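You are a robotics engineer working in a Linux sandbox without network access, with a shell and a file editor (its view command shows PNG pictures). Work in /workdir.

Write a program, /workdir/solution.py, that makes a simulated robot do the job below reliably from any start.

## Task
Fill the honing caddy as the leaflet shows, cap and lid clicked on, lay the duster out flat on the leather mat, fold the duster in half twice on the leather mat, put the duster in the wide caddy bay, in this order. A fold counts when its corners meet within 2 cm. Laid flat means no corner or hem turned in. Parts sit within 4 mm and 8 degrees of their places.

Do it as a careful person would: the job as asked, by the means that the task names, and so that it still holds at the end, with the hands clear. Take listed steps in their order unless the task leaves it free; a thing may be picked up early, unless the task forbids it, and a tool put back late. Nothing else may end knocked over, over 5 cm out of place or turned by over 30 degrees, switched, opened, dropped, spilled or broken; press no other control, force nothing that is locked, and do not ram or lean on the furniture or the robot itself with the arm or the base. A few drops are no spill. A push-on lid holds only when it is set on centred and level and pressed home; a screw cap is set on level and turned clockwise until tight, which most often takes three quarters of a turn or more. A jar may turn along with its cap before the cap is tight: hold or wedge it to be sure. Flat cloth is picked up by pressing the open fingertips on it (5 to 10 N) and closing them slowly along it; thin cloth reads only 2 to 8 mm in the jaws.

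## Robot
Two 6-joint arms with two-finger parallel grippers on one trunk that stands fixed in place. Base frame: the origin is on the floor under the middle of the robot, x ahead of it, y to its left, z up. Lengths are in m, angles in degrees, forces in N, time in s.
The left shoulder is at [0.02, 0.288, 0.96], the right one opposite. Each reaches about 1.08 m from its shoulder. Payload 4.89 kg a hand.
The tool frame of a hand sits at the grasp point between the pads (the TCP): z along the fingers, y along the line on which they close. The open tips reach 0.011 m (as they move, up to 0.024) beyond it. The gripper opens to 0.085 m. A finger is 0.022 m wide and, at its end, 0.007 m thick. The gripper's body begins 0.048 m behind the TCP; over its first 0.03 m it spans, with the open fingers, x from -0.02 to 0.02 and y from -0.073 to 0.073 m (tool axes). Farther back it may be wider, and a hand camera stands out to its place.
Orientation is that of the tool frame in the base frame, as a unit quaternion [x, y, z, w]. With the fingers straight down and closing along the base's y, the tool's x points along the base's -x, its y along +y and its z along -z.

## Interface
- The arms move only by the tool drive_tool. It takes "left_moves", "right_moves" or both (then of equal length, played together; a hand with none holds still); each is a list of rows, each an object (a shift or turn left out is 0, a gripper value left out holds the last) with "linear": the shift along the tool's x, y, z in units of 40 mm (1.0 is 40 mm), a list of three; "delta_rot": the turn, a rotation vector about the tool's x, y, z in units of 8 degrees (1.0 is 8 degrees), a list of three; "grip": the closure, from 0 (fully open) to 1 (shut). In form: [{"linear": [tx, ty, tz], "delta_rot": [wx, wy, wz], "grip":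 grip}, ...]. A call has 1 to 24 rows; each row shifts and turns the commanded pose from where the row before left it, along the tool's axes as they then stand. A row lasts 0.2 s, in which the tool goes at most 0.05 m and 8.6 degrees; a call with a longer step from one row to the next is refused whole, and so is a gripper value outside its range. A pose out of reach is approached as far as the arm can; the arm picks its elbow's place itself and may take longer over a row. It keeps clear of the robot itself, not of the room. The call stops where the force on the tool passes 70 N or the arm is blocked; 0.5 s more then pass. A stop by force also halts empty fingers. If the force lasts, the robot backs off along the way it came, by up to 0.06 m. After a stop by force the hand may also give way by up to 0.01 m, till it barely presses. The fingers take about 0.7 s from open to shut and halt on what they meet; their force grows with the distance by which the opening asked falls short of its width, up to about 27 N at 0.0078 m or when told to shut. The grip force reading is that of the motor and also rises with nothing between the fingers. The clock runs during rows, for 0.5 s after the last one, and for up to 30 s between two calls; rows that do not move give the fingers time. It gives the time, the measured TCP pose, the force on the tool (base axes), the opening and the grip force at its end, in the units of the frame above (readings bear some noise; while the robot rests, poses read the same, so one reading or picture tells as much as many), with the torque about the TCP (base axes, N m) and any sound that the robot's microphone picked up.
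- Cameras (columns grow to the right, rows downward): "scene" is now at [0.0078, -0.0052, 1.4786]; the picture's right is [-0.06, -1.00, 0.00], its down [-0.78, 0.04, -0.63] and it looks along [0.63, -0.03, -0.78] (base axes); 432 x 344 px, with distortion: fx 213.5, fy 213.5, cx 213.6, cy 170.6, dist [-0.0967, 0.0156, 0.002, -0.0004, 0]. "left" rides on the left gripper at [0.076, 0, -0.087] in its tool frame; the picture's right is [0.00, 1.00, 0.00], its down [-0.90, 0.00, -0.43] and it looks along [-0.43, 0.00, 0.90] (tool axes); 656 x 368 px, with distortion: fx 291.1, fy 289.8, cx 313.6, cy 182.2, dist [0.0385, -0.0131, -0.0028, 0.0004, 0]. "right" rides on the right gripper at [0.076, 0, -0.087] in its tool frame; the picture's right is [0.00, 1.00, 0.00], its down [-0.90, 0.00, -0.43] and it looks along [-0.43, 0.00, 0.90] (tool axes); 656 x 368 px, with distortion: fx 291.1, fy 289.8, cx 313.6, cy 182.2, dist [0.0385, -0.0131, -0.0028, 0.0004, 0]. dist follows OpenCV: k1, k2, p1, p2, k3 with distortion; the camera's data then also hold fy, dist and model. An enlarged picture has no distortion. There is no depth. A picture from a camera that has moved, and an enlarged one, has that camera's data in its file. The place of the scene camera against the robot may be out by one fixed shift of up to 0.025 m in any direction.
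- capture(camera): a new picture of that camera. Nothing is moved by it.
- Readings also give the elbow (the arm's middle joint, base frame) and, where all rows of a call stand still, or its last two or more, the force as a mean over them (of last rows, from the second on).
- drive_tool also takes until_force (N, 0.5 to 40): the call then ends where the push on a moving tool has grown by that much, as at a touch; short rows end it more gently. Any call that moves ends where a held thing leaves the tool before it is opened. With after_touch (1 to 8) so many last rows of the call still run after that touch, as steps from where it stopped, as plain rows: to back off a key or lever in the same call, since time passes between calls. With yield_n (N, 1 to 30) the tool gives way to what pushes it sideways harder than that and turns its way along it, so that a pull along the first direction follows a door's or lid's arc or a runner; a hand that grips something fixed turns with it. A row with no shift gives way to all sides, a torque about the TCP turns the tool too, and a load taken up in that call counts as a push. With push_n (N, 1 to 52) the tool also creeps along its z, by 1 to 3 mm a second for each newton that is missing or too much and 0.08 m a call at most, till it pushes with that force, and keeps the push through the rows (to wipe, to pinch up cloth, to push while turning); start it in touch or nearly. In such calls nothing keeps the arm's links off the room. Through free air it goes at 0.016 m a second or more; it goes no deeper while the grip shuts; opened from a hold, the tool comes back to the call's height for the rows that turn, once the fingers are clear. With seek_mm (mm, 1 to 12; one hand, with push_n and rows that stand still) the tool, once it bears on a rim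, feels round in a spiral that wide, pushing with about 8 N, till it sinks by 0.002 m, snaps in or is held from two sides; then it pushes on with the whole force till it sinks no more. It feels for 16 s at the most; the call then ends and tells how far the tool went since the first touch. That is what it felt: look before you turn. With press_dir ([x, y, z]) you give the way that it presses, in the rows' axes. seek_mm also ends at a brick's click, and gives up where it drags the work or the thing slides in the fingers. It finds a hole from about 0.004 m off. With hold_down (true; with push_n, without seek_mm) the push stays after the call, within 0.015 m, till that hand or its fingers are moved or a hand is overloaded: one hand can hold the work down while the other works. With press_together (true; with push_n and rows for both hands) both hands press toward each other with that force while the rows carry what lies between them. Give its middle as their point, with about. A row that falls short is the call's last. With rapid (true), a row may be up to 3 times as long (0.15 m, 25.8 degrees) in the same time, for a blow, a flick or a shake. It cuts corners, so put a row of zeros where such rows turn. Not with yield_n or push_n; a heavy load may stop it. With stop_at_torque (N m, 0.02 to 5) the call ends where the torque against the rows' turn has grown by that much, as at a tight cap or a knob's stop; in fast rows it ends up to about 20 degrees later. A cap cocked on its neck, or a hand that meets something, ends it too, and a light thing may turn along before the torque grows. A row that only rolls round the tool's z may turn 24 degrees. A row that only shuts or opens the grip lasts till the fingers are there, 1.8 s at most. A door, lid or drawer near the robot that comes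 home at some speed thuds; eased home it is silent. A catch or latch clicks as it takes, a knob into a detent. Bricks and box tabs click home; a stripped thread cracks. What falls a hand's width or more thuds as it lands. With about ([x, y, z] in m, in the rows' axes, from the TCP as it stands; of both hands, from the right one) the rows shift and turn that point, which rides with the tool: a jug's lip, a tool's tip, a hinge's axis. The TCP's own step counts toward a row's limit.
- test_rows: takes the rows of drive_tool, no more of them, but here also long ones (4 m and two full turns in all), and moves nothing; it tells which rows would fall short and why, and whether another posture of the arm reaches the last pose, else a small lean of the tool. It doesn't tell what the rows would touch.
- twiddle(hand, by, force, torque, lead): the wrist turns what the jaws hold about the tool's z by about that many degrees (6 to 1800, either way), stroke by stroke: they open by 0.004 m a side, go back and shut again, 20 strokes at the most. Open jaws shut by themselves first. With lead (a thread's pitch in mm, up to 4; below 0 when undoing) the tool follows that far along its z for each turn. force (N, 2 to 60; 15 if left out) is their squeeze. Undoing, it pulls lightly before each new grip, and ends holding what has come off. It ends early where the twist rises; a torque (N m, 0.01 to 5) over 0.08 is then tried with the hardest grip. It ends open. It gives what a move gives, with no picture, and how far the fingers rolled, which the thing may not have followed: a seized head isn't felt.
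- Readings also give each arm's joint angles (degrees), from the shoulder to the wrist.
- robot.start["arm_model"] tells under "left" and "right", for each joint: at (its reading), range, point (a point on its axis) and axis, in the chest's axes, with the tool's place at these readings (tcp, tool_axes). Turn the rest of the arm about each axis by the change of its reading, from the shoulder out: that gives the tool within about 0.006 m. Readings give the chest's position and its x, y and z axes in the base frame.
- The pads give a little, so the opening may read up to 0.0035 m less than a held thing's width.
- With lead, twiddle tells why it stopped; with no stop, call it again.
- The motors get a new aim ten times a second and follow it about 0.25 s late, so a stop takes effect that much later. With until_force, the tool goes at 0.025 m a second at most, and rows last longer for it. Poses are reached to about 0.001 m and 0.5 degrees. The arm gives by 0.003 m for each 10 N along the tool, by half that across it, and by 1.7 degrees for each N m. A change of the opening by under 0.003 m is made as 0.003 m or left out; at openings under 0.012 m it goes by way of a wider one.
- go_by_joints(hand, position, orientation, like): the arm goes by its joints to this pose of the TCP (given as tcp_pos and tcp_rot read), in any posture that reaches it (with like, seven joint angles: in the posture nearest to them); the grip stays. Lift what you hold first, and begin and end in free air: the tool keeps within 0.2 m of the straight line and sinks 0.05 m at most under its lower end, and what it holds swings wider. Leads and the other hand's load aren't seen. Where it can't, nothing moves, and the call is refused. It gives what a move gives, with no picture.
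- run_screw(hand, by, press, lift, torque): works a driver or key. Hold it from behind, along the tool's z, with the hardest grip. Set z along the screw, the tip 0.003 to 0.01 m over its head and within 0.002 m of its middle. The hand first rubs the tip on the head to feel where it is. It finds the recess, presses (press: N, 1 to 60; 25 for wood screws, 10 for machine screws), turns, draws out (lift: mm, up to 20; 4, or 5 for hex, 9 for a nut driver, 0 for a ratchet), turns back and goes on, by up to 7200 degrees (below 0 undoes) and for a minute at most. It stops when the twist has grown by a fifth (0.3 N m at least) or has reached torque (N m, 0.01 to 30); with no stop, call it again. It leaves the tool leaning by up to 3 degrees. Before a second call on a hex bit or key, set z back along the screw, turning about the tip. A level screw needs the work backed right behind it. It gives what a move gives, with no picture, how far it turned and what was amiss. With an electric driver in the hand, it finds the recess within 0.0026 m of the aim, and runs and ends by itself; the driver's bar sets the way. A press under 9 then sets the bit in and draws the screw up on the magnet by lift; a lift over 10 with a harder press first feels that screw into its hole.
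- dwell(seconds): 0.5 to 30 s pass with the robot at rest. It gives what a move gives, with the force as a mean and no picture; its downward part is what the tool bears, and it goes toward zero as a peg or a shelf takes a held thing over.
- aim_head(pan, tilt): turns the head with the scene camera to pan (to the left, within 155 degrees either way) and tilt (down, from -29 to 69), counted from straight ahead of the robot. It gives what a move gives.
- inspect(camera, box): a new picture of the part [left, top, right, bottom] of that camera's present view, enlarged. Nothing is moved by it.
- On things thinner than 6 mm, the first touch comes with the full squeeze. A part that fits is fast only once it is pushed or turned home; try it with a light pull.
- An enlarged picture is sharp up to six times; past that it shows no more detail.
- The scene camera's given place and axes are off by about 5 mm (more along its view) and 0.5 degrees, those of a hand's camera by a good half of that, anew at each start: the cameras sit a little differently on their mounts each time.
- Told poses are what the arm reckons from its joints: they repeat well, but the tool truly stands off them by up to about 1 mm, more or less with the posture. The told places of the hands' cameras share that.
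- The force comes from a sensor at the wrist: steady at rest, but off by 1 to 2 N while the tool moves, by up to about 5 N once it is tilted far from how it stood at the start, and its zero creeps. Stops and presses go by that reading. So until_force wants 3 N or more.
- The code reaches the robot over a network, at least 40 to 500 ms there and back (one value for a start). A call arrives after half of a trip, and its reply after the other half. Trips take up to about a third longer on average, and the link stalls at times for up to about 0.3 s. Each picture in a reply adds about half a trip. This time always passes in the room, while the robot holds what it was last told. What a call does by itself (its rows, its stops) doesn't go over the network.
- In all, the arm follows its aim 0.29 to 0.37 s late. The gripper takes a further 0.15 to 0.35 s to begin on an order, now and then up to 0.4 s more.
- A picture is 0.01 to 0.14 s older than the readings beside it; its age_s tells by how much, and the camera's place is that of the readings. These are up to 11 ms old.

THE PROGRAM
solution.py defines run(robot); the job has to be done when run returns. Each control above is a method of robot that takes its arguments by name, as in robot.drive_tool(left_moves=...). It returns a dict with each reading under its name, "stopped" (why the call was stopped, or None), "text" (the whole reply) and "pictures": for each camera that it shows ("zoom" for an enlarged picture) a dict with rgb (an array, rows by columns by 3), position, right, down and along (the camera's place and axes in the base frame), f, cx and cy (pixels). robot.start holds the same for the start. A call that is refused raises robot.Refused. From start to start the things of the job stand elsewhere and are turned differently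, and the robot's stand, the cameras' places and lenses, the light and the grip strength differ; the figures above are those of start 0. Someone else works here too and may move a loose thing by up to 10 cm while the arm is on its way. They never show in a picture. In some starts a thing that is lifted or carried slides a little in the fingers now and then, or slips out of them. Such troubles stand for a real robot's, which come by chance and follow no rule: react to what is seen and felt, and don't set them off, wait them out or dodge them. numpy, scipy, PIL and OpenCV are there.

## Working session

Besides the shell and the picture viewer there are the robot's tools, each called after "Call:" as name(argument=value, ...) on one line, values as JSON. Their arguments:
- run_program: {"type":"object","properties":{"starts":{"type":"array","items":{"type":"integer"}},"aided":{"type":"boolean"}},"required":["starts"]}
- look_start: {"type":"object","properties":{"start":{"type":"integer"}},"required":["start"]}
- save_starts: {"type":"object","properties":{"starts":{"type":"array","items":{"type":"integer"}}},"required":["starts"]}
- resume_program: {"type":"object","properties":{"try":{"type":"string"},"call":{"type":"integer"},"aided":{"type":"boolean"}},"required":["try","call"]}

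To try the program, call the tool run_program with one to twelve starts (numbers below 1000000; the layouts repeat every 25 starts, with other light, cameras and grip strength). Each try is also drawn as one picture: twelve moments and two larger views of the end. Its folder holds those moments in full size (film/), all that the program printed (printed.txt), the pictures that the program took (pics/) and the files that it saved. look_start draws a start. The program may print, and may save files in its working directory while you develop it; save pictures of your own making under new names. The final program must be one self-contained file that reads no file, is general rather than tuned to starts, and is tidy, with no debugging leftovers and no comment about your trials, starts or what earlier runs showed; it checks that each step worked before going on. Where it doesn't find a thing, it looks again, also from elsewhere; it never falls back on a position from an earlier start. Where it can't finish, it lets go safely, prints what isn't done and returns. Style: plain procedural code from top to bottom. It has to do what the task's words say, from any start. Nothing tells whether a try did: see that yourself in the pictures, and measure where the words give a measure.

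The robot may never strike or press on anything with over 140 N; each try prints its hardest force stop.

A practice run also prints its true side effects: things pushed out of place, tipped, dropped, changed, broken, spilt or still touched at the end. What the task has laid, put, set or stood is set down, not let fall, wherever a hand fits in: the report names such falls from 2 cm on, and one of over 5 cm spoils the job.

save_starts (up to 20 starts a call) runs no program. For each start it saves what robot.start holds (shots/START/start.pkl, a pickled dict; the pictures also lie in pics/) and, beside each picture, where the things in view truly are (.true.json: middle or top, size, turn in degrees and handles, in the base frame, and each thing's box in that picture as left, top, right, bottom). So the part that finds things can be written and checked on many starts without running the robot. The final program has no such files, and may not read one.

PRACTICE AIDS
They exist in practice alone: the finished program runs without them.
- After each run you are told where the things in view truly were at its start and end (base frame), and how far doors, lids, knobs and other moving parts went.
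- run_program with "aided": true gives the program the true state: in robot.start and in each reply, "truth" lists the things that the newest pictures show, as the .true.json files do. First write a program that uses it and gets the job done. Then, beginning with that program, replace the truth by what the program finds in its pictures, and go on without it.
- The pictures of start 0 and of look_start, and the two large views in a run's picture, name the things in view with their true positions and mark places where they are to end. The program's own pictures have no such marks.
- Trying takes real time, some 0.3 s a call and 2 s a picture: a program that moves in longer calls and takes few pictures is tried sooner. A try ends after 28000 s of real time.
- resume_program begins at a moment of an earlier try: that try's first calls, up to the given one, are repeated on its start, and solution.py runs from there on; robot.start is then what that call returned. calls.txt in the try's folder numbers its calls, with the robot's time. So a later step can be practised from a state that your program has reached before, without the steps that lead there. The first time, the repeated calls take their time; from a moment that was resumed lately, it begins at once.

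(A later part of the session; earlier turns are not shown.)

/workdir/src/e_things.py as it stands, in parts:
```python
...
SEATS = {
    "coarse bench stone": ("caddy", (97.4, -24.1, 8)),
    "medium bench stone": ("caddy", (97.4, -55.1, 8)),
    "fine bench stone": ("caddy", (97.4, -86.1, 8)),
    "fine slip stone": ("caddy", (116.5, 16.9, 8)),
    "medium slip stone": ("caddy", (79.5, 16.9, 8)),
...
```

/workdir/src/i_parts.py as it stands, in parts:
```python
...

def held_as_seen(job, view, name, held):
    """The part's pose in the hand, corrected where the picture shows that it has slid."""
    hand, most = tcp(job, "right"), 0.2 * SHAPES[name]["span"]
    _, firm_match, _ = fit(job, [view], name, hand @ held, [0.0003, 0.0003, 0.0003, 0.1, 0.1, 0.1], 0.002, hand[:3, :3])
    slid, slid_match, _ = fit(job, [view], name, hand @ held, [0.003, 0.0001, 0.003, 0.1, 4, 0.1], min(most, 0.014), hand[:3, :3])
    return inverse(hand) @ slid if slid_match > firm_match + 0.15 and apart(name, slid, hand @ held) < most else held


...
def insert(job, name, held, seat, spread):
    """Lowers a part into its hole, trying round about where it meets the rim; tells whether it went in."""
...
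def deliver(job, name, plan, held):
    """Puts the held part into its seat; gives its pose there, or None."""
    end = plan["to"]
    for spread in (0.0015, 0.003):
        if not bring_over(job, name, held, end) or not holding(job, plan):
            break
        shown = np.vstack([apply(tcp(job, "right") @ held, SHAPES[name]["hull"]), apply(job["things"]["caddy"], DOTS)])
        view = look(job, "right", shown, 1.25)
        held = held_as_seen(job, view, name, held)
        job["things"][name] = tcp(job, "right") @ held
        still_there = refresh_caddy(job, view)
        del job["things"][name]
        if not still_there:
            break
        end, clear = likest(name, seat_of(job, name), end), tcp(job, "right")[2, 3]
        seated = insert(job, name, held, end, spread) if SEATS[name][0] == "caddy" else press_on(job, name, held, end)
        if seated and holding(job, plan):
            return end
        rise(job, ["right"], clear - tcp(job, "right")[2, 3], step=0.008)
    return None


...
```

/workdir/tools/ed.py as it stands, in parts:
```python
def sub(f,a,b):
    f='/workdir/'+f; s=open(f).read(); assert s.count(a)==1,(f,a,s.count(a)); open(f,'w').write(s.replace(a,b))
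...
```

```bash
cd /workdir && cat src/k_cloth.py src/z_run.py
```

```text
# ---------------------------------------------------------------- handling the duster

ALONG, BACK = np.eye(3)[:2]
HANDS = {"right": 1, "left": -1}
PINCH_OPENING, PINCH_INSET, CREASE_OPENING, ROLL_OPENING, ROLL_DEPTH = 0.072, 0.013, 0.042, 0.046, 0.016
THINNEST = 0.0014
TIME_ALLOWED = 2200
STILL = {"linear": [0, 0, 0]}
FOLD_STOPS = [(0.02, 0.13, 0.1), (0.13, 0.128, 0.4), (0.11, 0.11, 0.4), (0.055, 0.09, 0.6), (-0.052, 0.012, 1.2)]
TOW_HEIGHTS = [(0, 0.022), (0.04, 0.045), (0.11, 0.066), (0.2, 0.066), (0.25, 0.045)]
HANG_HEIGHTS = [(0, 0.022), (0.04, 0.045), (0.08, 0.08), (0.13, 0.11), (0.17, 0.115)]
DRAW_ROOM = (0.25, 0.165, 0.18, 0.205)


def on_top(point, height=0.0):
    """The point at this height above the mat or the bare bench, whichever is there."""
    return flat(point, height + MAT_THICK * (np.abs(point[:2]).max() < MAT_HALF))


def is_level(start, end, spare):
    """Whether a strip of this half width lies all on the mat or all on the bare bench."""
    strip = np.vstack([np.linspace(start, end, 6) + side * spare * leftward(unit(end - start)) for side in (-1, 1)])
    return np.ptp([on_top(point)[2] for point in strip]) == 0 and within(np.eye(4), BENCH_TOP, strip).all()


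def hand_at(job, place, camera_side, pointing=0.0):
    """The tool pose with the shut fingertips at this place, and the fingers pointing down and so much aside."""
    return job["bench"] @ pose(place, tool_axes(pointing - UP, camera_side)) @ pose(-tip_reach(0) * UP)


def hand_on(job, place, camera_side, lean=0.0):
    """The tool pose with the fingertips bearing on this place, and the wrist leaning to the camera's side."""
    T = hand_at(job, on_top(place), camera_side, -lean * camera_side)
    return T @ pose([-0.011 * np.sign(lean), 0, 0])


def hand_under(job, place, way, lean, opening, roll=0.0):
    """The tool pose with the tip of the lower finger at this place, and the fingers leaning to point this way."""
    axes = tool_axes(lean * way - UP, -leftward(way)) @ turn(UP, roll)
    return job["bench"] @ pose(place, axes) @ pose([0, -opening / 2, -tip_reach(opening)])


def to_shoulder(job, hand, place):
    return unit(flat(apply(inverse(job["bench"]), ARM_BASE * [1, HANDS[hand], 1]) - place))


def fingertips(job, T):
    return apply(inverse(job["bench"]) @ T, tip_reach(0) * UP)


def abreast(job, stops, spacing, across=-BACK, aside=0.0):
    """Paths of both hands side by side, through stops: how far ahead of the mat's middle, how high, how leaning."""
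    splay, ahead = np.clip(6 * (0.2 - spacing), 0, 0.6), leftward(across)
    splays = {"left": splay * across[0] / 2, "right": splay * (1 - across[0] / 2)}
    return {hand: [hand_at(job, flat(far * ahead + (side * spacing / 2 - aside) * across, height + 0.01 * splays[hand]),
                           side * across, lean * ahead - side * splays[hand] * np.hypot(1, lean) * across) for far, height, lean in stops]
            for hand, side in HANDS.items()}


def is_clear(job, paths, opening):
    """Whether the arms can go through these poses together, clear of the room and of each other."""
    solids, last = obstacles(job, ["mat", "duster"]), {}
    legs = len(next(iter(paths.values()))) - 1
    for at in np.linspace(0, legs, 4 * legs + 1):
        balls = []
        for hand, path in paths.items():
            joints = solve_arm(hand, blend(path[int(at)], path[min(int(at) + 1, legs)], at % 1), 5)
            if joints is None or np.abs(joints - last.get(hand, joints)).max() > 90:
                return False
            last[hand] = joints
            balls.append(arm_balls(hand, joints, opening if at == 0 else 0.0))
        if distance_to(solids, np.vstack(balls) * [1, 1, 1, 1.1] + [0, 0, 0.006, 0]) < 0.003:
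            return False
        if len(balls) == 2 and distance_between(*balls) < 0:
            return False
    return True


def wrench(job, hand):
    return np.array([force(job, hand), job["now"][hand + "_ft_torque"]]) @ tcp(job, hand)[:3, :3]


def touch_down(job, poses, opening):
    """Sets the fingertips on the cloth; gives what each wrist read just before, or None if it couldn't get there."""
    poses = {hand: poses[hand] @ pose((tip_reach(0) - tip_reach(opening)) * UP) for hand in HANDS if hand in poses}
    if not get_to(job, {hand: shifted(T, 0.07 * UP) for hand, T in poses.items()}, opening):
        return None
    drive(job, {hand: [shifted(T, 0.015 * UP)] for hand, T in poses.items()}, step=0.02, rest=2)
    free = {hand: wrench(job, hand) for hand in poses}
    for hand, T in poses.items():
        drive(job, {hand: [shifted(T, -0.003 * UP)]}, step=0.004, until_force=5)
    return free


def has_cloth(job, hands, thickest=0.012):
    """Whether the shut jaws of each hand hold cloth; if not, they all let go."""
    held = [gap(job, hand) for hand in hands]
    if min(held) < THINNEST or max(held) > thickest:
        unpinch(job, hands, max(held) + 0.03)
        return False
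    return True


def pinch(job, poses, opening=PINCH_OPENING):
    """Presses both open fingertips evenly on the cloth and gathers it; tells whether each hand holds some."""
    free = touch_down(job, poses, opening)
    if free is None:
        return False
    uneven = dict.fromkeys(poses, 0.0)
    for _ in range(5):
        rows = {hand + "_moves": [{"delta_rot": [-0.12 * share, 0, 0]}, STILL, STILL, STILL] for hand, share in uneven.items()}
        note(job, job["robot"].drive_tool(**rows, push_n=8))
        for hand in poses:
            push, torque = wrench(job, hand) - free[hand]
            uneven[hand] = float(np.clip((torque[0] + tip_reach(opening) * push[1]) / min(push[2], -4) / (opening / 2 + 0.004), -1, 1))
        if max(map(abs, uneven.values())) < 0.3:
            break
    for _ in range(4):
        count = int(max(gap(job, hand) for hand in poses) / 0.008) + 2
        rows = {hand + "_moves": [{"grip": closure(width * (width > 0.013))} for width in np.linspace(gap(job, hand), 0, count)[1:]]
                + [STILL] * 2 for hand in poses}
        if not note(job, job["robot"].drive_tool(**rows, push_n=8))["stopped"]:
            break
    rise(job, poses, 0.008, step=0.004, rest=1)
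    return has_cloth(job, poses)


def roll_up(job, hand, place, inward):
    """Draws the top ply lightly back from a folded edge and rolls all plies up into the jaws; tells whether they hold it."""
    if not touch_down(job, {hand: hand_on(job, place - 0.005 * inward, leftward(inward))}, ROLL_OPENING):
        return False
    step = {"linear": (0.1 * job["bench"][:3, :3] @ inward @ tcp(job, hand)[:3, :3]).tolist()}
    note(job, job["robot"].drive_tool(**{hand + "_moves": [step] * 6}))
    rows = [dict(step, grip=closure(ROLL_OPENING - 0.008 * k)) for k in range(1, 5)]
    note(job, job["robot"].drive_tool(**{hand + "_moves": [STILL] + rows + [STILL]}, push_n=6))
    rise(job, [hand], 0.005)
    grip(job, hand, 0)
    return has_cloth(job, [hand])


def unpinch(job, hands, opening=0.03):
    """Opens leaning fingers upward and upright ones to both sides, and draws them off the cloth."""
    poses = {hand: tcp(job, hand) for hand in hands}
    poses = {hand: T @ pose([0, opening / 2 * np.clip(3 * T[2, 1], -1, 1), 0]) for hand, T in poses.items()}
    drive(job, {hand: [T] for hand, T in poses.items()}, step=opening / 4, openings=dict.fromkeys(hands, opening), rest=2)
    away = {hand: -0.09 * T[2, 1] * flat(T[:3, 1]) for hand, T in poses.items()}
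    drive(job, {hand: [shifted(T, away[hand] + 0.015 * UP), shifted(T, away[hand] + 0.06 * UP)] for hand, T in poses.items()}, step=0.015)


def trail(job, paths, step=0.02):
    """Trails the held cloth along these paths; if the hands are stopped on the way, they set it down there."""
    stopped = drive(job, paths, step=step, rest=1)
    if stopped:
        rise(job, paths, 0.02 - min(fingertips(job, tcp(job, hand))[2] for hand in paths), step=0.005, until_force=6)
        unpinch(job, paths)
    return not stopped


def smooth_out(job, way):
    """Undoes both pinches: the front fingertips press on the cloth's last strip and draw it this way as they open."""
    widths, rows = np.minimum(np.arange(0.014, 0.122, 0.005), 0.084), {}
    for first in (STILL, {"grip": closure(widths[0])}):
        note(job, job["robot"].drive_tool(left_moves=[first], right_moves=[first]))
        for hand in HANDS:
            rise(job, [hand], -0.016, step=0.003, until_force=4)
    for hand in HANDS:
        axes = job["bench"][:3, :3].T @ tcp(job, hand)[:3, :3]
        front = np.column_stack([0 * widths, np.sign(way @ axes[:, 1]) * widths / 2, tip_reach(widths)])
        rows[hand + "_moves"] = [STILL] * 2 + [{"linear": ((0.005 * way @ axes - shift) / 0.04).tolist(), "grip": closure(width)}
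                                               for shift, width in zip(np.diff(front, axis=0), widths[1:])] + [STILL]
    note(job, job["robot"].drive_tool(**rows, push_n=6))
    rise(job, HANDS, 0.06, step=0.015)


def corner_holds(job, cloth, hand, corner, side):
    """Ways to pinch the cloth near a corner, best on this one of its two hems and where no other fold lies over it."""
    tip, inward, hem = corner["tip"], corner["inward"], corner["hems"][side]
    holds = [(cost + 1.5 * (corner["runs"][side] < 0.06), tip + 0.06 * hem + (1 - 2 * side) * inset * leftward(hem), hem, inset, 0.15)
             for cost, inset in ((0, PINCH_INSET), (0.4, 0.028), (1.0, 0.043))] + [(1, tip + 0.043 * inward, inward, 0.03, 0.19)]
    if corner["angle"] < 62:
        holds = [(1, tip + 0.022 * inward, leftward(inward), 0.015, 0.22), (3, tip + 0.043 * inward, inward, 0.03, 0.19)]
    holds = [(cost + roughness(cloth, place), place, line, *rest) for cost, place, line, *rest in holds
             if is_level(place - 0.043 * line, place + 0.043 * line, 0.012)]
    holds = [{"cost": cost + 2 * abs(lean), "pose": hand_on(job, place, way * leftward(line), lean), "inset": inset, "drop": drop}
             for cost, place, line, inset, drop in holds for way in (1, -1) for lean in (0, 0.25, -0.25, 0.5, -0.5)]
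    return [hold for hold in holds if is_clear(job, {hand: [hold["pose"]]}, PINCH_OPENING)]


def plan_lay(job, cloth, mistrust):
    """How both hands take the duster up by two neighbouring corners, and which way they trail it, the same face up."""
    corners, options = cloth_corners(cloth), []
    holds = {(k, hand, side): corner_holds(job, cloth, hand, corner, side)
             for k, corner in enumerate(corners) for hand in HANDS for side in (0, 1)}
    doubts = [corner["doubt"] + mistrust(corner["tip"]) for corner in corners]
    for (i, first), (k, second) in itertools.permutations(enumerate(corners), 2):
        span, side = second["tip"] - first["tip"], np.roll(cloth["rim"], -first["at"], 0)[:second["at"] - first["at"]]
        overhang = cv2.contourArea(np.float32(1000 * side[:, :2])) / cloth["area"].sum()
        doubt = (doubts[i] + doubts[k] + 230 * max(0, norm(span) - SIDE - 0.005) + 12 * abs(len(side) / 1000 - SIDE)
                 + 50 * np.max((side - first["tip"]) @ leftward(unit(span))) + 20 * max(0, overhang - 0.22))
        for hands in itertools.permutations(HANDS):
            for A, B in itertools.product(holds[i, hands[0], 0], holds[k, hands[1], 1]):
                twist = 2 + (A["pose"][:3, 0] - B["pose"][:3, 0]) @ job["bench"][:3, :3] @ unit(span)
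                options.append((1.5 * doubt + A["cost"] + B["cost"] + 1.5 * twist, dict(zip(hands, (A, B))), -HANDS[hands[0]]))
    for _, pair, toward in sorted(options, key=lambda option: option[0])[:1500]:
        spacing = norm(fingertips(job, pair["left"]["pose"]) - fingertips(job, pair["right"]["pose"])) - 0.01
        drop = max(hold["drop"] for hold in pair.values())
        tops = abreast(job, [(0, drop + 0.04, 0.9)], spacing)
        paths = {hand: [hold["pose"], shifted(hold["pose"], 0.03 * UP), shifted(blend(hold["pose"], tops[hand][0], 0.3), 0.06 * UP)]
                 + tops[hand] for hand, hold in pair.items()}
        if spacing > 0.075 and is_clear(job, paths, PINCH_OPENING):
            return {"paths": paths, "toward": toward, "drop": drop, "aside": (pair["right"]["inset"] - pair["left"]["inset"]) / 2}
    return None


def lay(job, plan):
    """Takes the duster up, stretches it, trails it out on the mat and turns its last strip outward."""
    toward, drop = plan["toward"], plan["drop"]
    if not pinch(job, {hand: path[0] for hand, path in plan["paths"].items()}):
        return False
    job["cloth near"] = MAT_CORNERS
    top = (0, drop + 0.04, 0.9)
    if not trail(job, {hand: path[2:] for hand, path in plan["paths"].items()}, 0.03):
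        return False
    drive(job, abreast(job, [top], SIDE - 0.01), step=0.0025, until_force=3)
    spacing = norm(fingertips(job, tcp(job, "right")) - fingertips(job, tcp(job, "left"))) - 0.005
    stops = [top] + [(-0.135 * toward, drop + height, 0.75 - 0.25 * toward) for height in (0.02, -0.01)]
    stops += [(far * toward + (drop - 0.15) * (toward - 1) / 2, height, lean * (0.44 * toward + 0.06))
              for far, height, lean in ((-0.005, 0.045, 0.6), (0.038, 0.038, 1), (0.022, 0.013, 1), (0.025, 0.013, -0.24))]
    if not trail(job, abreast(job, stops, spacing, aside=plan["aside"] - 0.015), 0.025):
        return False
    smooth_out(job, toward * ALONG)
    return True


def draws(job, hems):
    """Ways to draw the duster by a straight hem, so that what is slack or tucked under behind it comes out.

    Each is its gain, the hem's number, two points of the hem and where they are to go."""
    for k, hem in enumerate(hems):
        way, along, repeats = heading(90 * k - 90), heading(90 * k), job["pulls"].count(k)
        lack = max(hems[k - 2]["fault"], *(SIDE - hems[k - flank]["length"] for flank in (1, 3)))
        here, aside = hem["ends"].mean(0) @ way, hem["ends"].mean(0) @ along
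        wish = 0.14 if lack < 0.009 or here + 2 * lack < 0.145 else min(here + 2 * lack + 0.025, DRAW_ROOM[k])
        span, shares = hem["ends"][1] - hem["ends"][0], np.array([[-1], [1]]) * (0.3 if repeats == 1 and lack < 0.015 else 0.5)
        taut = shares * min(SIDE + 0.002, norm(span) + 0.015) * heading(90 * k + np.clip(wrap(bearing(span) - 90 * k), -7, 7))
        for far in (wish, min(wish, 0.157)):
            shift = far - np.max(taut @ way) - here
            gain = min(lack - 0.005, shift / 2) + 0.3 * (SIDE / 2 - here) - max(0, hem["fault"] - 0.007) - 0.002 * max(0, hem["skew"] - 2)
            if gain > 0.003 and far > np.max(hem["ends"] @ way) and hem["fault"] < 0.014 and hem["length"] > 0.19 and repeats < 3:
                middle = (here + shift) * way + (aside - np.clip(aside, -shift / 10, shift / 10)) * along
                yield gain / (1 + repeats), k, hem["ends"].mean(0) + shares * span, middle + taut


def stretches(hems):
    """Ways to pull two corners apart that lie too near to each other, in the same form as the draws."""
    for i, k in itertools.combinations(range(4), 2):
        ends = np.array([hems[i]["ends"][0], hems[k]["ends"][0]])
        lack = (np.sqrt(2) * SIDE + (0.5 - i) * SHEAR if k - i == 2 else SIDE - 0.003) - norm(ends[1] - ends[0])
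        yield lack, STRETCH, ends, ends + np.outer((-1, 1), (lack / 2 + 0.004) * unit(ends[1] - ends[0]))


def plan_pull(job, cloth):
    """The most useful stretch or draw that the arms can make: its number, and the paths of both hands."""
    hems, middle = hems_of(cloth), cloth["rim"].mean(0)
    is_open = on_mat(cloth) and max(hem["fault"] for hem in hems) < 0.0135 and misfit(cloth, SIDE) < 0.022
    options = stretches(hems) if is_open and job["pulls"][-2:] != [STRETCH] * 2 else draws(job, hems)
    options = sorted(options, key=lambda option: -option[0])
    for (_, number, ends, goals), lean, swing in itertools.product(options, (0.15, 0.45, 0.8, 1.2), (0, -30)):
        paths = {}
        for hand, k in zip(HANDS, np.argsort(ends @ (BACK - ALONG / 2))):
            heel, camera_side = 0.008 * unit(flat(goals[k] - ends[k])), turn(UP, swing) @ to_shoulder(job, hand, ends[k])
            places = np.linspace(ends[k], goals[k], int(norm(goals - ends).max() / 0.008) + 3) + 0.019 * unit(middle - ends[k])
            paths[hand] = [shifted(hand_on(job, place - heel, camera_side, lean), job["bench"][:3, :3] @ heel) for place in places]
        if is_clear(job, {hand: [path[0], path[-1]] for hand, path in paths.items()}, 0.0):
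            return number, paths
    return None


def pull(job, paths):
    """Presses the shut fingertips on the cloth and draws it along."""
    if touch_down(job, {hand: path[0] for hand, path in paths.items()}, 0.0):
        sunk = {hand: (tcp(job, hand)[2, 3] - path[0][2, 3] - 0.0005) * UP for hand, path in paths.items()}
        drive(job, {hand: [shifted(T, sunk[hand]) for T in path[1:]] for hand, path in paths.items()}, step=0.012, push_n=6, rest=1)
        rise(job, paths, 0.06, step=0.02)


def stroke(job, start, way, stops):
    """Touches the cloth with one hand and skims this way through stops: how far, how high; tells whether that was in reach."""
    shifts = [job["bench"][:3, :3] @ flat(far * way, height) for far, height in stops]
    for hand, lean in itertools.product(HANDS, (0.15, 0.3, 0.45, 0.8)):
        T = shifted(hand_on(job, start, to_shoulder(job, hand, start), lean), (start[2] - MAT_THICK) * 0.6 * UP)
        if is_clear(job, {hand: [T, shifted(T, shifts[-1])]}, 0.0):
            rest_hands(job, [other(hand)])
            if touch_down(job, {hand: T}, 0.0):
                drive(job, {hand: [shifted(tcp(job, hand), shift) for shift in shifts]}, step=0.005, rest=1)
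                rise(job, [hand], 0.06, step=0.02)
                return True
    return False


def turn_out(job, cloth, numbers):
    """Skims outward over that one of these corners which is turned in the most; tells whether there was one."""
    hems = hems_of(cloth)
    hem = max((hems[k] for k in numbers), key=lambda hem: norm(hem["corners"][0] - hem["ends"][0]))
    tip, lack = hem["corners"][0], norm(hem["corners"][0] - hem["ends"][0])
    outward, far = unit(tip - cloth["rim"].mean(0)), 0.02 + 1.4 * lack
    stops = [(0, 0.002), (0.008, 0.002), (0.008 + lack, 0.005), (far, 0.001), (far + 0.01, 0.001)]
    return share_shown(cloth) > 0.97 and 0.0115 < lack < 0.03 and stroke(job, tip - far * outward, outward, stops)


def shake_out(job, cloth):
    """Lifts the duster with one hand, as near to its loose end as that gets, so that it falls open, and trails it onto the mat."""
    depth, chance = ndimage.distance_transform_edt(cloth["area"]), job["chance"]
    places = cloth["origin"] + flat(np.argwhere(depth > min(30, 0.6 * depth.max()))[:, ::-1]) / 1000
    places = places[np.argsort(places @ -heading(chance.normal(35, 5 + 8 * len(job["lays"]))))]
    away = -to_shoulder(job, "right", places.mean(0))
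    for share, height in itertools.product(np.linspace(0, 0.99, 60) ** 4, (0, BAY[2], SHAPES["caddy"]["height"])):
        place, camera_side = places[int(share * len(places))], heading(chance.uniform(0, 360))
        path = [shifted(hand_on(job, place, camera_side, -0.3 * round(0.7 * camera_side @ away)), height * UP)]
        stops = (flat(place, 0.34), (0.13, 0, 0.34), (0.13, 0, 0.28), (-0.14, 0, 0.025))
        path += [hand_at(job, stop, camera_side, 0.6 * away) for stop in stops]
        if is_clear(job, {"right": path}, CREASE_OPENING):
            if pinch(job, {"right": path[0]}, CREASE_OPENING) and trail(job, {"right": path[1:]}, 0.03):
                unpinch(job, ["right"])
                job["cloth near"] = MAT_CORNERS
            return


def flatten(job, cloth):
    """One step toward a flat duster: a pull if it lies nearly open, or else a new lay; a tight heap is shaken out first."""
    pulls, lays = job["pulls"], job["lays"]
    plan = len(pulls) < np.interp(share_shown(cloth), (0.7, 0.9, 0.97), (0, 3, 12)) and plan_pull(job, cloth)
    trailed = len(pulls) > 1 and pulls[-1] in range(4) and (pulls[-1] - 2, pulls[-1] - 1)
    stubborn = trailed if plan else range(4)
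    if stubborn and STROKE not in pulls[-4:] and turn_out(job, cloth, stubborn):
        pulls.append(STROKE)
        return
    if plan:
        pulls.append(plan[0])
        pull(job, plan[1])
        job["cloth near"] = np.vstack([cloth["rim"], *(fingertips(job, path[-1]) for path in plan[1].values())])
        return
    toward = lays[-1] if lays and lays[-1] != SHAKEN else 0
    front = np.max(toward * cloth["rim"][:, 0])
    if lays[-2:] != [0, 0] and (share_shown(cloth) > 0.29 or lays[-1:] == [SHAKEN]):
        plan = plan_lay(job, cloth, lambda tip: (toward * tip[0] > front - 0.07) + job["chance"].uniform(0, min(len(lays) / 5, 1.5)))
    if not plan:
        shake_out(job, cloth)
    job.update({"pulls": [], "lays": lays + [plan["toward"] * lay(job, plan) if plan else SHAKEN]})


def fold_once(job, cloth):
    """Pinches up the middle line at both side hems and lays the two halves down on one another."""
    right, left = (on_edge(cloth, hem["corners"].mean(0), hem["outward"]) for hem in hems_of(cloth)[::2])
    across, spacing = unit(right - left), norm(right - left) - 2 * PINCH_INSET
    poses = {hand: hand_on(job, (left + right + side * spacing * across) / 2, side * across) for hand, side in HANDS.items()}
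    paths = {hand: [shifted(poses[hand], 0.08 * UP)] + path for hand, path in abreast(job, FOLD_STOPS, spacing - 0.002).items()}
    if pinch(job, poses, CREASE_OPENING) and trail(job, paths, 0.015):
        unpinch(job, HANDS)


def carry_over(job, fold, inward, ahead, spacing):
    """Paths on which both hands turn the near end of the halved duster over, about this point on its folded edge."""
    paths = {"left": [], "right": []}
    for angle, slack, right_lean, left_lean in ((25, 0.002, 0.8, 1.6), (45, 0.004, 0.4, 2.2), (70, 0.006, 0.3, 2.5), (90, 0.006, 0.3, 2.5),
                                                (110, 0.006, 0.3, 2.2), (135, 0.005, 0.3, 2), (155, 0.003, 0.3, 1.6), (173, 0, 0.3, 1.2)):
        spoke, short = turn(-inward, angle) @ -ahead, np.interp(angle, (110, 155), (0, 0.009))
        hub = fold + 0.004 * angle / 180 * inward
        paths["left"].append(hand_under(job, hub + (0.101 - slack) * spoke + ROLL_DEPTH * inward, inward, left_lean, 0, 180 - angle))
        place = hub + (0.09 - slack - short) * spoke + spacing * inward - 0.008 * unit(right_lean * ahead - UP)
        paths["right"].append(hand_under(job, place, ahead, right_lean, 0.003))
    return paths


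def fold_again(job, cloth):
    """The left hand lifts the near end by its fold, the right one slides in under it to the hems, and both turn it over."""
    hems = hems_of(cloth)[1]
    inward, ahead = hems["outward"], leftward(hems["outward"])
    corner = on_edge(cloth, hems["corners"][0] - 0.118 * inward + 0.022 * ahead, inward)
    corner = flat(corner - 0.022 * ahead, MAT_THICK)
    spacing = max(0.09, (hems["corners"][0] - corner) @ inward - 0.023)
    frame = pose(corner, np.column_stack([inward, ahead, UP]))

    def left(*place, lean=1.2):
        return hand_under(job, apply(frame, place), inward, lean, 0, 180)

    def right(*place, opening=0.04, roll=0):
        return hand_under(job, apply(frame, place), ahead, 1.2, opening, roll)

    if not (get_to(job, {"right": right(0.06, -0.08, 0.04)}, 0.04) and roll_up(job, "left", corner + 0.02 * ahead, inward)
            and trail(job, {"left": [left(0.018, 0.02, 0.012, lean=0.8), left(0.026, 0.026, 0.045)]}, 0.01)):
        return
    drive(job, {"right": [right(0.038, far, 0.013, roll=35) for far in (-0.02, 0.022)]}, step=0.012, rest=1)
    if not trail(job, {"right": [right(0.07, 0.024, 0.009, roll=10), right(spacing, 0.024, 0.008)],
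                       "left": [left(0.022, 0.024, 0.035), left(ROLL_DEPTH, 0.02, 0.012)]}, 0.008):
        return
    drive(job, {"right": [right(spacing, 0.024, 0.009, opening=0.003)]}, step=0.006, openings={"right": 0}, rest=3)
    paths = carry_over(job, corner + (hems["length"] / 2 - 0.001) * ahead, inward, ahead, spacing)
    if has_cloth(job, HANDS) and trail(job, paths, 0.012):
        T, way = tcp(job, "right"), job["bench"][:3, :3] @ ahead
        drive(job, {"right": [shifted(T, 0.022 * way + 0.002 * UP)]}, step=0.006, openings={"right": 0.045}, rest=1)
        drive(job, {"right": [shifted(T, 0.05 * way + height * UP) for height in (0.004, 0.04)]}, step=0.008, rest=1)
        unpinch(job, ["left"])
        job["open side"] = ahead


def even_up(job, cloth, allowed):
    """Draws the top ply of the folded duster out to the other corners if it falls too short; tells whether it did so."""
    lack, hem = short_ply(job, cloth)
    outward, along = hem["outward"], leftward(hem["outward"])
    start, far = hem["corners"][0] - (lack + 0.015) * outward + 0.018 * along, 0.75 * lack - 0.003
    return lack > allowed and misfit(cloth, QUARTER) < 0.04 and stroke(job, start, unit(outward + 0.25 * along), [(far, 0)])


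def towed(held, inward, end, back):
    """Where the fingertips go, and which way the folded duster trails, when it is towed along the bench and over the bay's wall."""
    bend = held + inward * ((end - held) @ leftward(back)) / (inward @ leftward(back))
    stops, tail = [], held + 0.075 * inward
    for share in np.linspace(0.04, 1, 13):
        place = flat((1 - share) ** 2 * held + 2 * share * (1 - share) * bend + share ** 2 * end)
        way = unit(flat(tail - place))
        tail = place + 0.075 * way
        stops.append((flat(place, np.interp((place - end) @ back, *zip(*TOW_HEIGHTS))), way))
    return stops


def carried(held, inward, end, back):
    """The same when it is carried over all that stands in the way, and drawn over the bay's wall at last."""
    stops = [(flat(held + 0.02 * inward, height), inward) for height in (0.08, 0.242)]
    return stops + [(flat(end + far * back, height), back) for far, height in [(0.04, 0.242), (0.12, 0.17)] + HANG_HEIGHTS[::-1]]


def plan_stow(job, held, inward):
    """The right hand's path that trails the folded duster into the bay, or None."""
    caddy = inverse(job["bench"]) @ job["things"]["caddy"]
    bay, backs = apply(caddy, BAY), [caddy[:3, :3] @ heading(angle) for angle in range(0, 360, 90)]
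    ways = [(towed, backs[2])] * int(backs[2] @ ALONG < -0.9) + [(carried, back) for back in sorted(backs, key=lambda back: -back @ inward)]
    for (way_there, back), lean, aside in itertools.product(ways, (0.6, 0.45, 0.3, 0.8, 0.15, 0), (0.004, 0.013, -0.02)):
        end = bay - 0.04 * back + aside * leftward(back)
        stops = way_there(held, inward, end, back)
        path = [hand_at(job, place, leftward(way), lean * way) for place, way in stops]
        away = shifted(path[-1], job["bench"][:3, :3] @ flat(-0.045 * lean * back, 0.02))
        if is_clear(job, {"right": path}, 0.0) and is_clear(job, {"right": [away]}, 0.03):
            return path
    return None


def stow(job, cloth):
    """Takes the folded duster by its last fold, near the hems so that its corners keep together, and lays it in the wide bay."""
    find_caddy(job, survey(job, [apply(inverse(job["bench"]), job["things"]["caddy"][:3, 3])[0]]))
    fold = hems_of(cloth)[0]
    inward = -fold["outward"]
    place = on_edge(cloth, fold["corners"][1] + 0.056 * leftward(inward), inward)
    path = plan_stow(job, place + ROLL_DEPTH * inward, inward)
    if path and roll_up(job, "right", place, inward) and trail(job, {"right": path}, 0.015):
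        unpinch(job, ["right"])
        job["cloth near"] = apply(inverse(job["bench"]) @ job["things"]["caddy"], box_corners(BAY, BAY_HALF))
        job["open side"] = fingertips(job, path[-2]) - fingertips(job, path[-1])


# What the duster is to become, step by step: the move that leads there, the check of it, and the height of its outline then.
STAGES = [("laid flat", flatten, is_flat, 0.003), ("folded once", fold_once, is_halved, 0.005),
          ("folded twice", fold_again, is_quartered, 0.008), ("put in the bay", stow, is_stowed, 0.013)]


def tend_duster(job):
    """Takes the duster through its stages, looking after each move and starting anew after a mishap; gives how many it passed."""
    done = evened = 0
    while job["now"]["time"] < TIME_ALLOWED + 100 * done:
        cloth = see_cloth(job, STAGES[done][3])
        if cloth is None:
            break
        if done >= 2 and evened < done and even_up(job, cloth, 0.013 + 0.0035 * evened):
            evened += 1
            continue
        done, evened = next((stage + 1 for stage in (done, max(done - 1, 0)) if STAGES[stage][2](job, cloth)), 0), 0
        if done == len(STAGES):
            break
        if done:
            job.update({"pulls": [], "lays": []})
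        STAGES[done][1](job, cloth)
    return done


# ---------------------------------------------------------------- the job

def new_job(robot):
    return {"robot": robot, "now": robot.start, "things": {}, "seated": [], "heap": [], "paint": {}, "heard": [],
            "pulls": [], "lays": [], "open side": BACK, "chance": np.random.default_rng(0),
            "mount error": {camera: np.eye(4) for camera in ("left", "right", "scene")}}


def run(robot):
    job = new_job(robot)
    if not get_to_know(job):
        print("Not done: anything, as the caddy and the mat weren't found.")
        return
    done = tend_duster(job) if fill_caddy(job) else 0
    rest_hands(job, 2 * [*HANDS])
    undone = [name + " in its place" for name in SEATS if name not in job["seated"]] + ["duster " + stage[0] for stage in STAGES[done:]]
    print("Not done: " + ", ".join(undone) + "." if undone else "Done.")
```

```bash
cd /workdir && cat src/j_cloth_see.py
```

```text
# ---------------------------------------------------------------- seeing the duster (places count from the mat's middle)

SIDE, QUARTER = 0.245, 0.12
# The inner plies of the second fold come out long; a duster with one diagonal longer by this much makes up for that.
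SHEAR = 0.006
MAT_HALF, MAT_THICK = 0.153, 0.003
MAT_CORNERS = box_corners(0, (0.14, 0.14, 0))
BAY, BAY_HALF = np.array([-0.074, 0, 0.008]), np.array([0.092, 0.095, 0])
STRETCH, STROKE, SHAKEN = -1, "stroke", "shaken"


def flat(points, height=0.0):
    points = np.asarray(points, float)[..., :2]
    return np.concatenate([points, np.full_like(points[..., :1], height)], -1)


def leftward(way):
    return np.cross(UP, flat(way))


def cloth_map(job, views, middle, level):
    """The duster as seen from straight above, a pixel to the millimetre, or None."""
    origin = flat(middle, level) - [0.28, 0.28, 0]
    grid = apply(job["bench"], origin + flat(np.dstack(np.meshgrid(*[np.arange(560) / 1000] * 2))))
    pixels = [project(view, grid) for view in views]
    clear = np.array([sample(clear_area(view), at) > 0.99 for view, at in zip(views, pixels)])
    yellow = np.array([sample(cloth_patch(view).astype(np.float32), at) > 0.5 for view, at in zip(views, pixels)])
    area = np.all(yellow | ~clear, axis=0) & np.any(yellow & clear, axis=0)
    if area.sum() < 4000:
        return None
    rim = max(cv2.findContours(area.astype(np.uint8), cv2.RETR_EXTERNAL, cv2.CHAIN_APPROX_NONE)[0], key=len)[:, 0]
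    whole = ndimage.binary_erosion(clear.any(0), iterations=3)[rim[:, 1], rim[:, 0]].all()
    rim = ndimage.gaussian_filter1d(rim.astype(float), 1.2, axis=0, mode="wrap")
    marks = np.concatenate([[0], np.cumsum(norm(np.diff(rim, axis=0)))])
    rim = np.column_stack([np.interp(np.arange(marks[-1]), marks, column) for column in rim.T])
    shade = np.array([np.log(sample(view["rgb"], at).mean(2) + 4) for view, at in zip(views, pixels)])
    slopes = np.mean([ndimage.gaussian_gradient_magnitude(one, 1.3) for one in shade], axis=0)
    return {"origin": origin, "area": area, "raised": np.any(yellow & clear, axis=0) & ~area, "shade": shade,
            "creases": slopes * ndimage.binary_erosion(area, iterations=5), "rim": origin + flat(rim) / 1000, "whole": whole}


def rest_hands(job, hands):
    for hand in hands:
        if norm(tcp(job, hand)[:3, 3] - REST[hand][:3, 3]) > 0.02:
            travel(job, hand, REST[hand], 0.03, ignore=["duster"])


def get_to(job, goals, opening):
    """Takes free hands to their goals, if need be in the other order and by way of their resting places."""
    for order in ([*goals], [*goals][::-1], [*goals]):
        if all(travel(job, hand, goals[hand], opening, ignore=["duster"]) for hand in order):
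            return True
        rest_hands(job, 2 * order)
    return False


def see_cloth(job, level):
    """Looks at the duster from two sides, first where it should lie and then all round; None if it isn't found."""
    bench, around = job["bench"], job["cloth near"]
    rest_hands(job, ["left"])
    for middle, half in (((around.min(0) + around.max(0)) / 2, np.ptp(around, axis=0) / 2 + 0.03),
                         ((0, -0.15, 0), (0.3, 0.26, 0)), ((0.1, -0.05, 0), (0.35, 0.3, 0))):
        points = apply(bench, box_corners(flat(middle, 0.01), flat(half, 0.01)))
        views = [go_and_look(job, "right", points, 0.27 + half[1], bench[:3, :3] @ (slant, 0.15, -1)) for slant in (-0.2, 0.2)]
        cloth = cloth_map(job, [view for view in views if view], middle, level) if any(views) else None
        if cloth and cloth["whole"]:
            note_heap(job, next(filter(None, views)))
            return cloth
    return None


def near(cloth, point, reach):
    rows, columns = np.ogrid[:560, :560]
    x, y = 1000 * (point - cloth["origin"])[:2]
    return np.hypot(columns - x, rows - y) < 1000 * reach


def roughness(cloth, place):
    """How poor a place is for a pinch, as it is creased or lies off the duster."""
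    around = near(cloth, place, 0.03) & (cloth["creases"] > 0)
    return 60 * cloth["creases"][around].sum() / (around.sum() + 1) + 4 * np.mean(~cloth["area"][near(cloth, place, 0.01)])


def straight_run(side):
    """How far a stretch of the outline keeps straight, and its way."""
    length = 25
    while length + 5 < len(side) and np.ptp(side[3:length + 5] @ leftward(unit(side[length + 5] - side[3]))) < 0.003 + length / 30000:
        length += 5
    return length / 1000, unit(side[min(length, 90)] - side[4])


def cloth_corners(cloth):
    """The points of the outline that may be true corners, in their order round it, each with its two hems."""
    rim, found = cloth["rim"], []

    def angles(reach):
        before, after = unit(np.roll(rim, reach, 0) - rim), unit(np.roll(rim, -reach, 0) - rim)
        return np.degrees(np.arctan2(np.cross(before, after)[:, 2], (before * after).sum(1))) % 360

    close, wide = angles(6), angles(24)
    blunt = 0.4 * close + 0.6 * wide
    for k in np.flatnonzero((blunt == ndimage.minimum_filter1d(blunt, 51, mode="wrap")) & (blunt < 140)):
        runs, hems = zip(*[straight_run(rim[(k + way * np.arange(245)) % len(rim)]) for way in (-1, 1)])
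        inward = unit(rim[k - 24] + rim[(k + 24) % len(rim)] - 2 * rim[k])
        tip = rim[k] - 0.002 * inward
        odds = (cloth["creases"][near(cloth, tip, 0.04)].sum() / 20 + 1.35 * np.log(10 + cloth["raised"][near(cloth, tip, 0.025)].sum())
                + max(0, wide[k] - 90) / 20 - 12 * norm(tip - rim.mean(0)) - 6)
        found.append({"tip": tip, "inward": inward, "hems": hems, "runs": runs, "angle": wide[k], "at": k, "doubt": np.logaddexp(0, odds)})
    return found


def hems_of(cloth):
    """The four sides of a duster that lies more or less foursquare, anticlockwise from the one at the bench's front."""
    rim = cloth["rim"]
    angle = wrap(cv2.minAreaRect((1000 * rim[:, :2]).astype(np.float32))[2], 90)
    marks = [np.argmax(rim @ heading(angle + diagonal)) for diagonal in (-135, -45, 45, 135, -135)]
    sides = [rim[first - np.arange((first - last) % len(rim) + 1)] for first, last in zip(marks, marks[1:])]
    trunks = [side[len(side) // 7:len(side) - len(side) // 7] for side in sides]
    skews = [np.clip(wrap(bearing(np.linspace(-1, 1, len(trunk)) @ trunk) - angle - 90 * k), -30, 30) for k, trunk in enumerate(trunks)]
    outwards = np.array([heading(angle + skew + 90 * k - 90) for k, skew in enumerate(skews)])
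    fars = np.array([trunk.mean(0) @ way for trunk, way in zip(trunks, outwards)])
    corners = flat([np.linalg.solve(outwards[[k - 1, k], :2], fars[[k - 1, k]]) for k in (0, 1, 2, 3, 0)], rim[0, 2])
    blunt = norm(corners - rim.mean(0)) - norm(rim[marks] - rim.mean(0))
    return [{"ends": side[[0, -1]], "corners": corners[k:k + 2], "outward": outwards[k], "length": norm(corners[k + 1] - corners[k]),
             "skew": abs(skews[k] - np.median(skews)), "fault": max(np.ptp(side @ outwards[k]), *blunt[k:k + 2])}
            for k, side in enumerate(sides)]


def on_edge(cloth, place, inward):
    """The point of the outline that lies in line with this place, and near it."""
    rim = cloth["rim"] - place
    return place + np.mean(rim[np.argsort(np.abs(rim @ leftward(inward)) + norm(rim))[:16]] @ inward) * inward


def share_shown(cloth):
    return cloth["area"].sum() / (1000 * SIDE) ** 2


def misfit(cloth, side):
    """How far the duster's outline is from a square with straight sides of this length."""
    return max(max(hem["fault"], abs(hem["length"] - side)) for hem in hems_of(cloth))


def short_ply(job, cloth):
    """How far the folded duster's top ply falls short of the other corners, and the side at whose start these lie.

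    Such a ply leaves a notch in the outline, and its edge shows as a step in brightness."""
    hem = max(hems_of(cloth), key=lambda hem: hem["outward"] @ job["open side"])
    tip, outward, along = hem["corners"][0], hem["outward"], leftward(hem["outward"])
    rim = cloth["rim"][np.argsort(norm(cloth["rim"] - tip))[:85]]
    notch = norm(rim[np.argmax(rim @ (outward - 0.4 * along))] - rim[np.argmax(rim @ (0.3 * outward - along))])
    slopes = [np.dstack(np.gradient(ndimage.gaussian_filter(cloth["shade"].mean(0), blur))[::-1]) @ outward[:2] for blur in (3, 0.6)]
    steps = ((slopes[0] - slopes[1]) * ndimage.binary_erosion(cloth["area"], iterations=5)).astype(np.float32)
    depths, slants = np.reshape(np.meshgrid(np.arange(42) / 1000, np.linspace(-0.1, 0.35, 10)), (2, -1, 1, 1))
    lines = on_edge(cloth, tip + 0.018 * along, outward) - depths * outward + (along + slants * outward) * np.arange(-6, 27)[:, None] / 1000
    scores = sample(steps, 1000 * (lines - cloth["origin"])[..., :2]).mean(1)
    return max(0.8 * notch - 0.002, (scores.max() > 0.012) * (depths + 0.018 * slants).flat[scores.argmax()]), hem


def on_mat(cloth):
    return np.abs(cloth["rim"][:, :2]).max() < MAT_HALF


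def is_flat(job, cloth):
    """Whether the duster lies on the mat with every hem and corner out, and square enough to be folded."""
    a, b, c, d = (hem["ends"][0] for hem in hems_of(cloth))
    askew = abs(norm(a - c) - norm(b - d) - SHEAR)
    return on_mat(cloth) and misfit(cloth, SIDE + 0.003) < 0.0115 and askew < 0.004 + 0.003 * job["pulls"].count(STRETCH)


def is_halved(job, cloth):
    """Whether it lies on the mat in half; a ply that stood out would make it longer or wider than that."""
    near_end, hems, _, _ = hems_of(cloth)
    width, length = (np.ptp(cloth["rim"] @ way) for way in (hems["outward"], leftward(hems["outward"])))
    return (on_mat(cloth) and hems["fault"] < 0.01 and hems["length"] > 0.236 and length < 0.256 and width < 0.132
            and near_end["length"] > 0.106 and share_shown(cloth) > 0.45)


def is_quartered(job, cloth):
    return on_mat(cloth) and misfit(cloth, QUARTER) < 0.018 and short_ply(job, cloth)[0] < 0.02


def is_stowed(job, cloth):
    in_bay = within(job["things"]["caddy"], (BAY - BAY_HALF, BAY + BAY_HALF), apply(job["bench"], cloth["rim"]))
    return in_bay.all() and misfit(cloth, QUARTER) < 0.021 and short_ply(job, cloth)[0] < 0.021
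```

```bash
cd /workdir && cat tools/ed.py && python - <<'EOF'
exec(open('tools/ed.py').read())
sub('src/i_parts.py','''def held_as_seen(job, view, name, held):
    """The part's pose in the hand, corrected where the picture shows that it has slid."""''','''def held_as_seen(job, view, name, held, margin):
    """The part's pose in the hand, corrected where the picture shows by this margin that it has slid."""''')
sub('src/i_parts.py','slid_match > firm_match + 0.15 and','slid_match > firm_match + margin and')
sub('src/i_parts.py','''    end = plan["to"]
    for spread in (0.0015, 0.003):''','''    end, in_hole = plan["to"], SEATS[name][0] == "caddy"
    for spread, margin in ((0.0015, 0.15), (0.003, -0.05 if in_hole else 0.15)):''')
sub('src/i_parts.py','held = held_as_seen(job, view, name, held)','held = held_as_seen(job, view, name, held, margin)')
sub('src/i_parts.py','''seated = insert(job, name, held, end, spread) if SEATS[name][0] == "caddy" else''','''seated = insert(job, name, held, end, spread) if in_hole else''')
EOF
grep -n "held_as_seen" src/*.py dev/*.py tools/*.py | head
```

```text
def sub(f,a,b):
    f='/workdir/'+f; s=open(f).read(); assert s.count(a)==1,(f,a,s.count(a)); open(f,'w').write(s.replace(a,b))
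def between(f,a,b,new):
    f='/workdir/'+f; s=open(f).read(); i=s.index(a); j=s.index(b,i) if b else len(s); open(f,'w').write(s[:i]+new+s[j:])
src/i_parts.py:80:def held_as_seen(job, view, name, held, margin):
src/i_parts.py:161:        held = held_as_seen(job, view, name, held, margin)
dev/hook.py:56:traced('held_as_seen', lambda r, job, view, name, held: _d(held, r) + _off(job, name, tcp(job, 'right') @ held))
dev/hook.py:57:_has = held_as_seen
dev/hook.py:58:def held_as_seen(job, view, name, held):
tools/slides.py:9:        m=re.search(r'< held_as_seen \[(.*?)\] \[(.*?)\]TRUE off \[(.*?)\] tilt (\d+)',l)
tools/slides.py:11:            a=re.search(r'(#\d+) +fit held_as_seen (.*?) \[(.*?)\] \[(.*?)\] match (\S+) seen (\S+)',L[i-2]); b=re.search(r'(#\d+) +fit held_as_seen (.*?) \[(.*?)\] \[(.*?)\] match (\S+) seen (\S+)',L[i-1])
```

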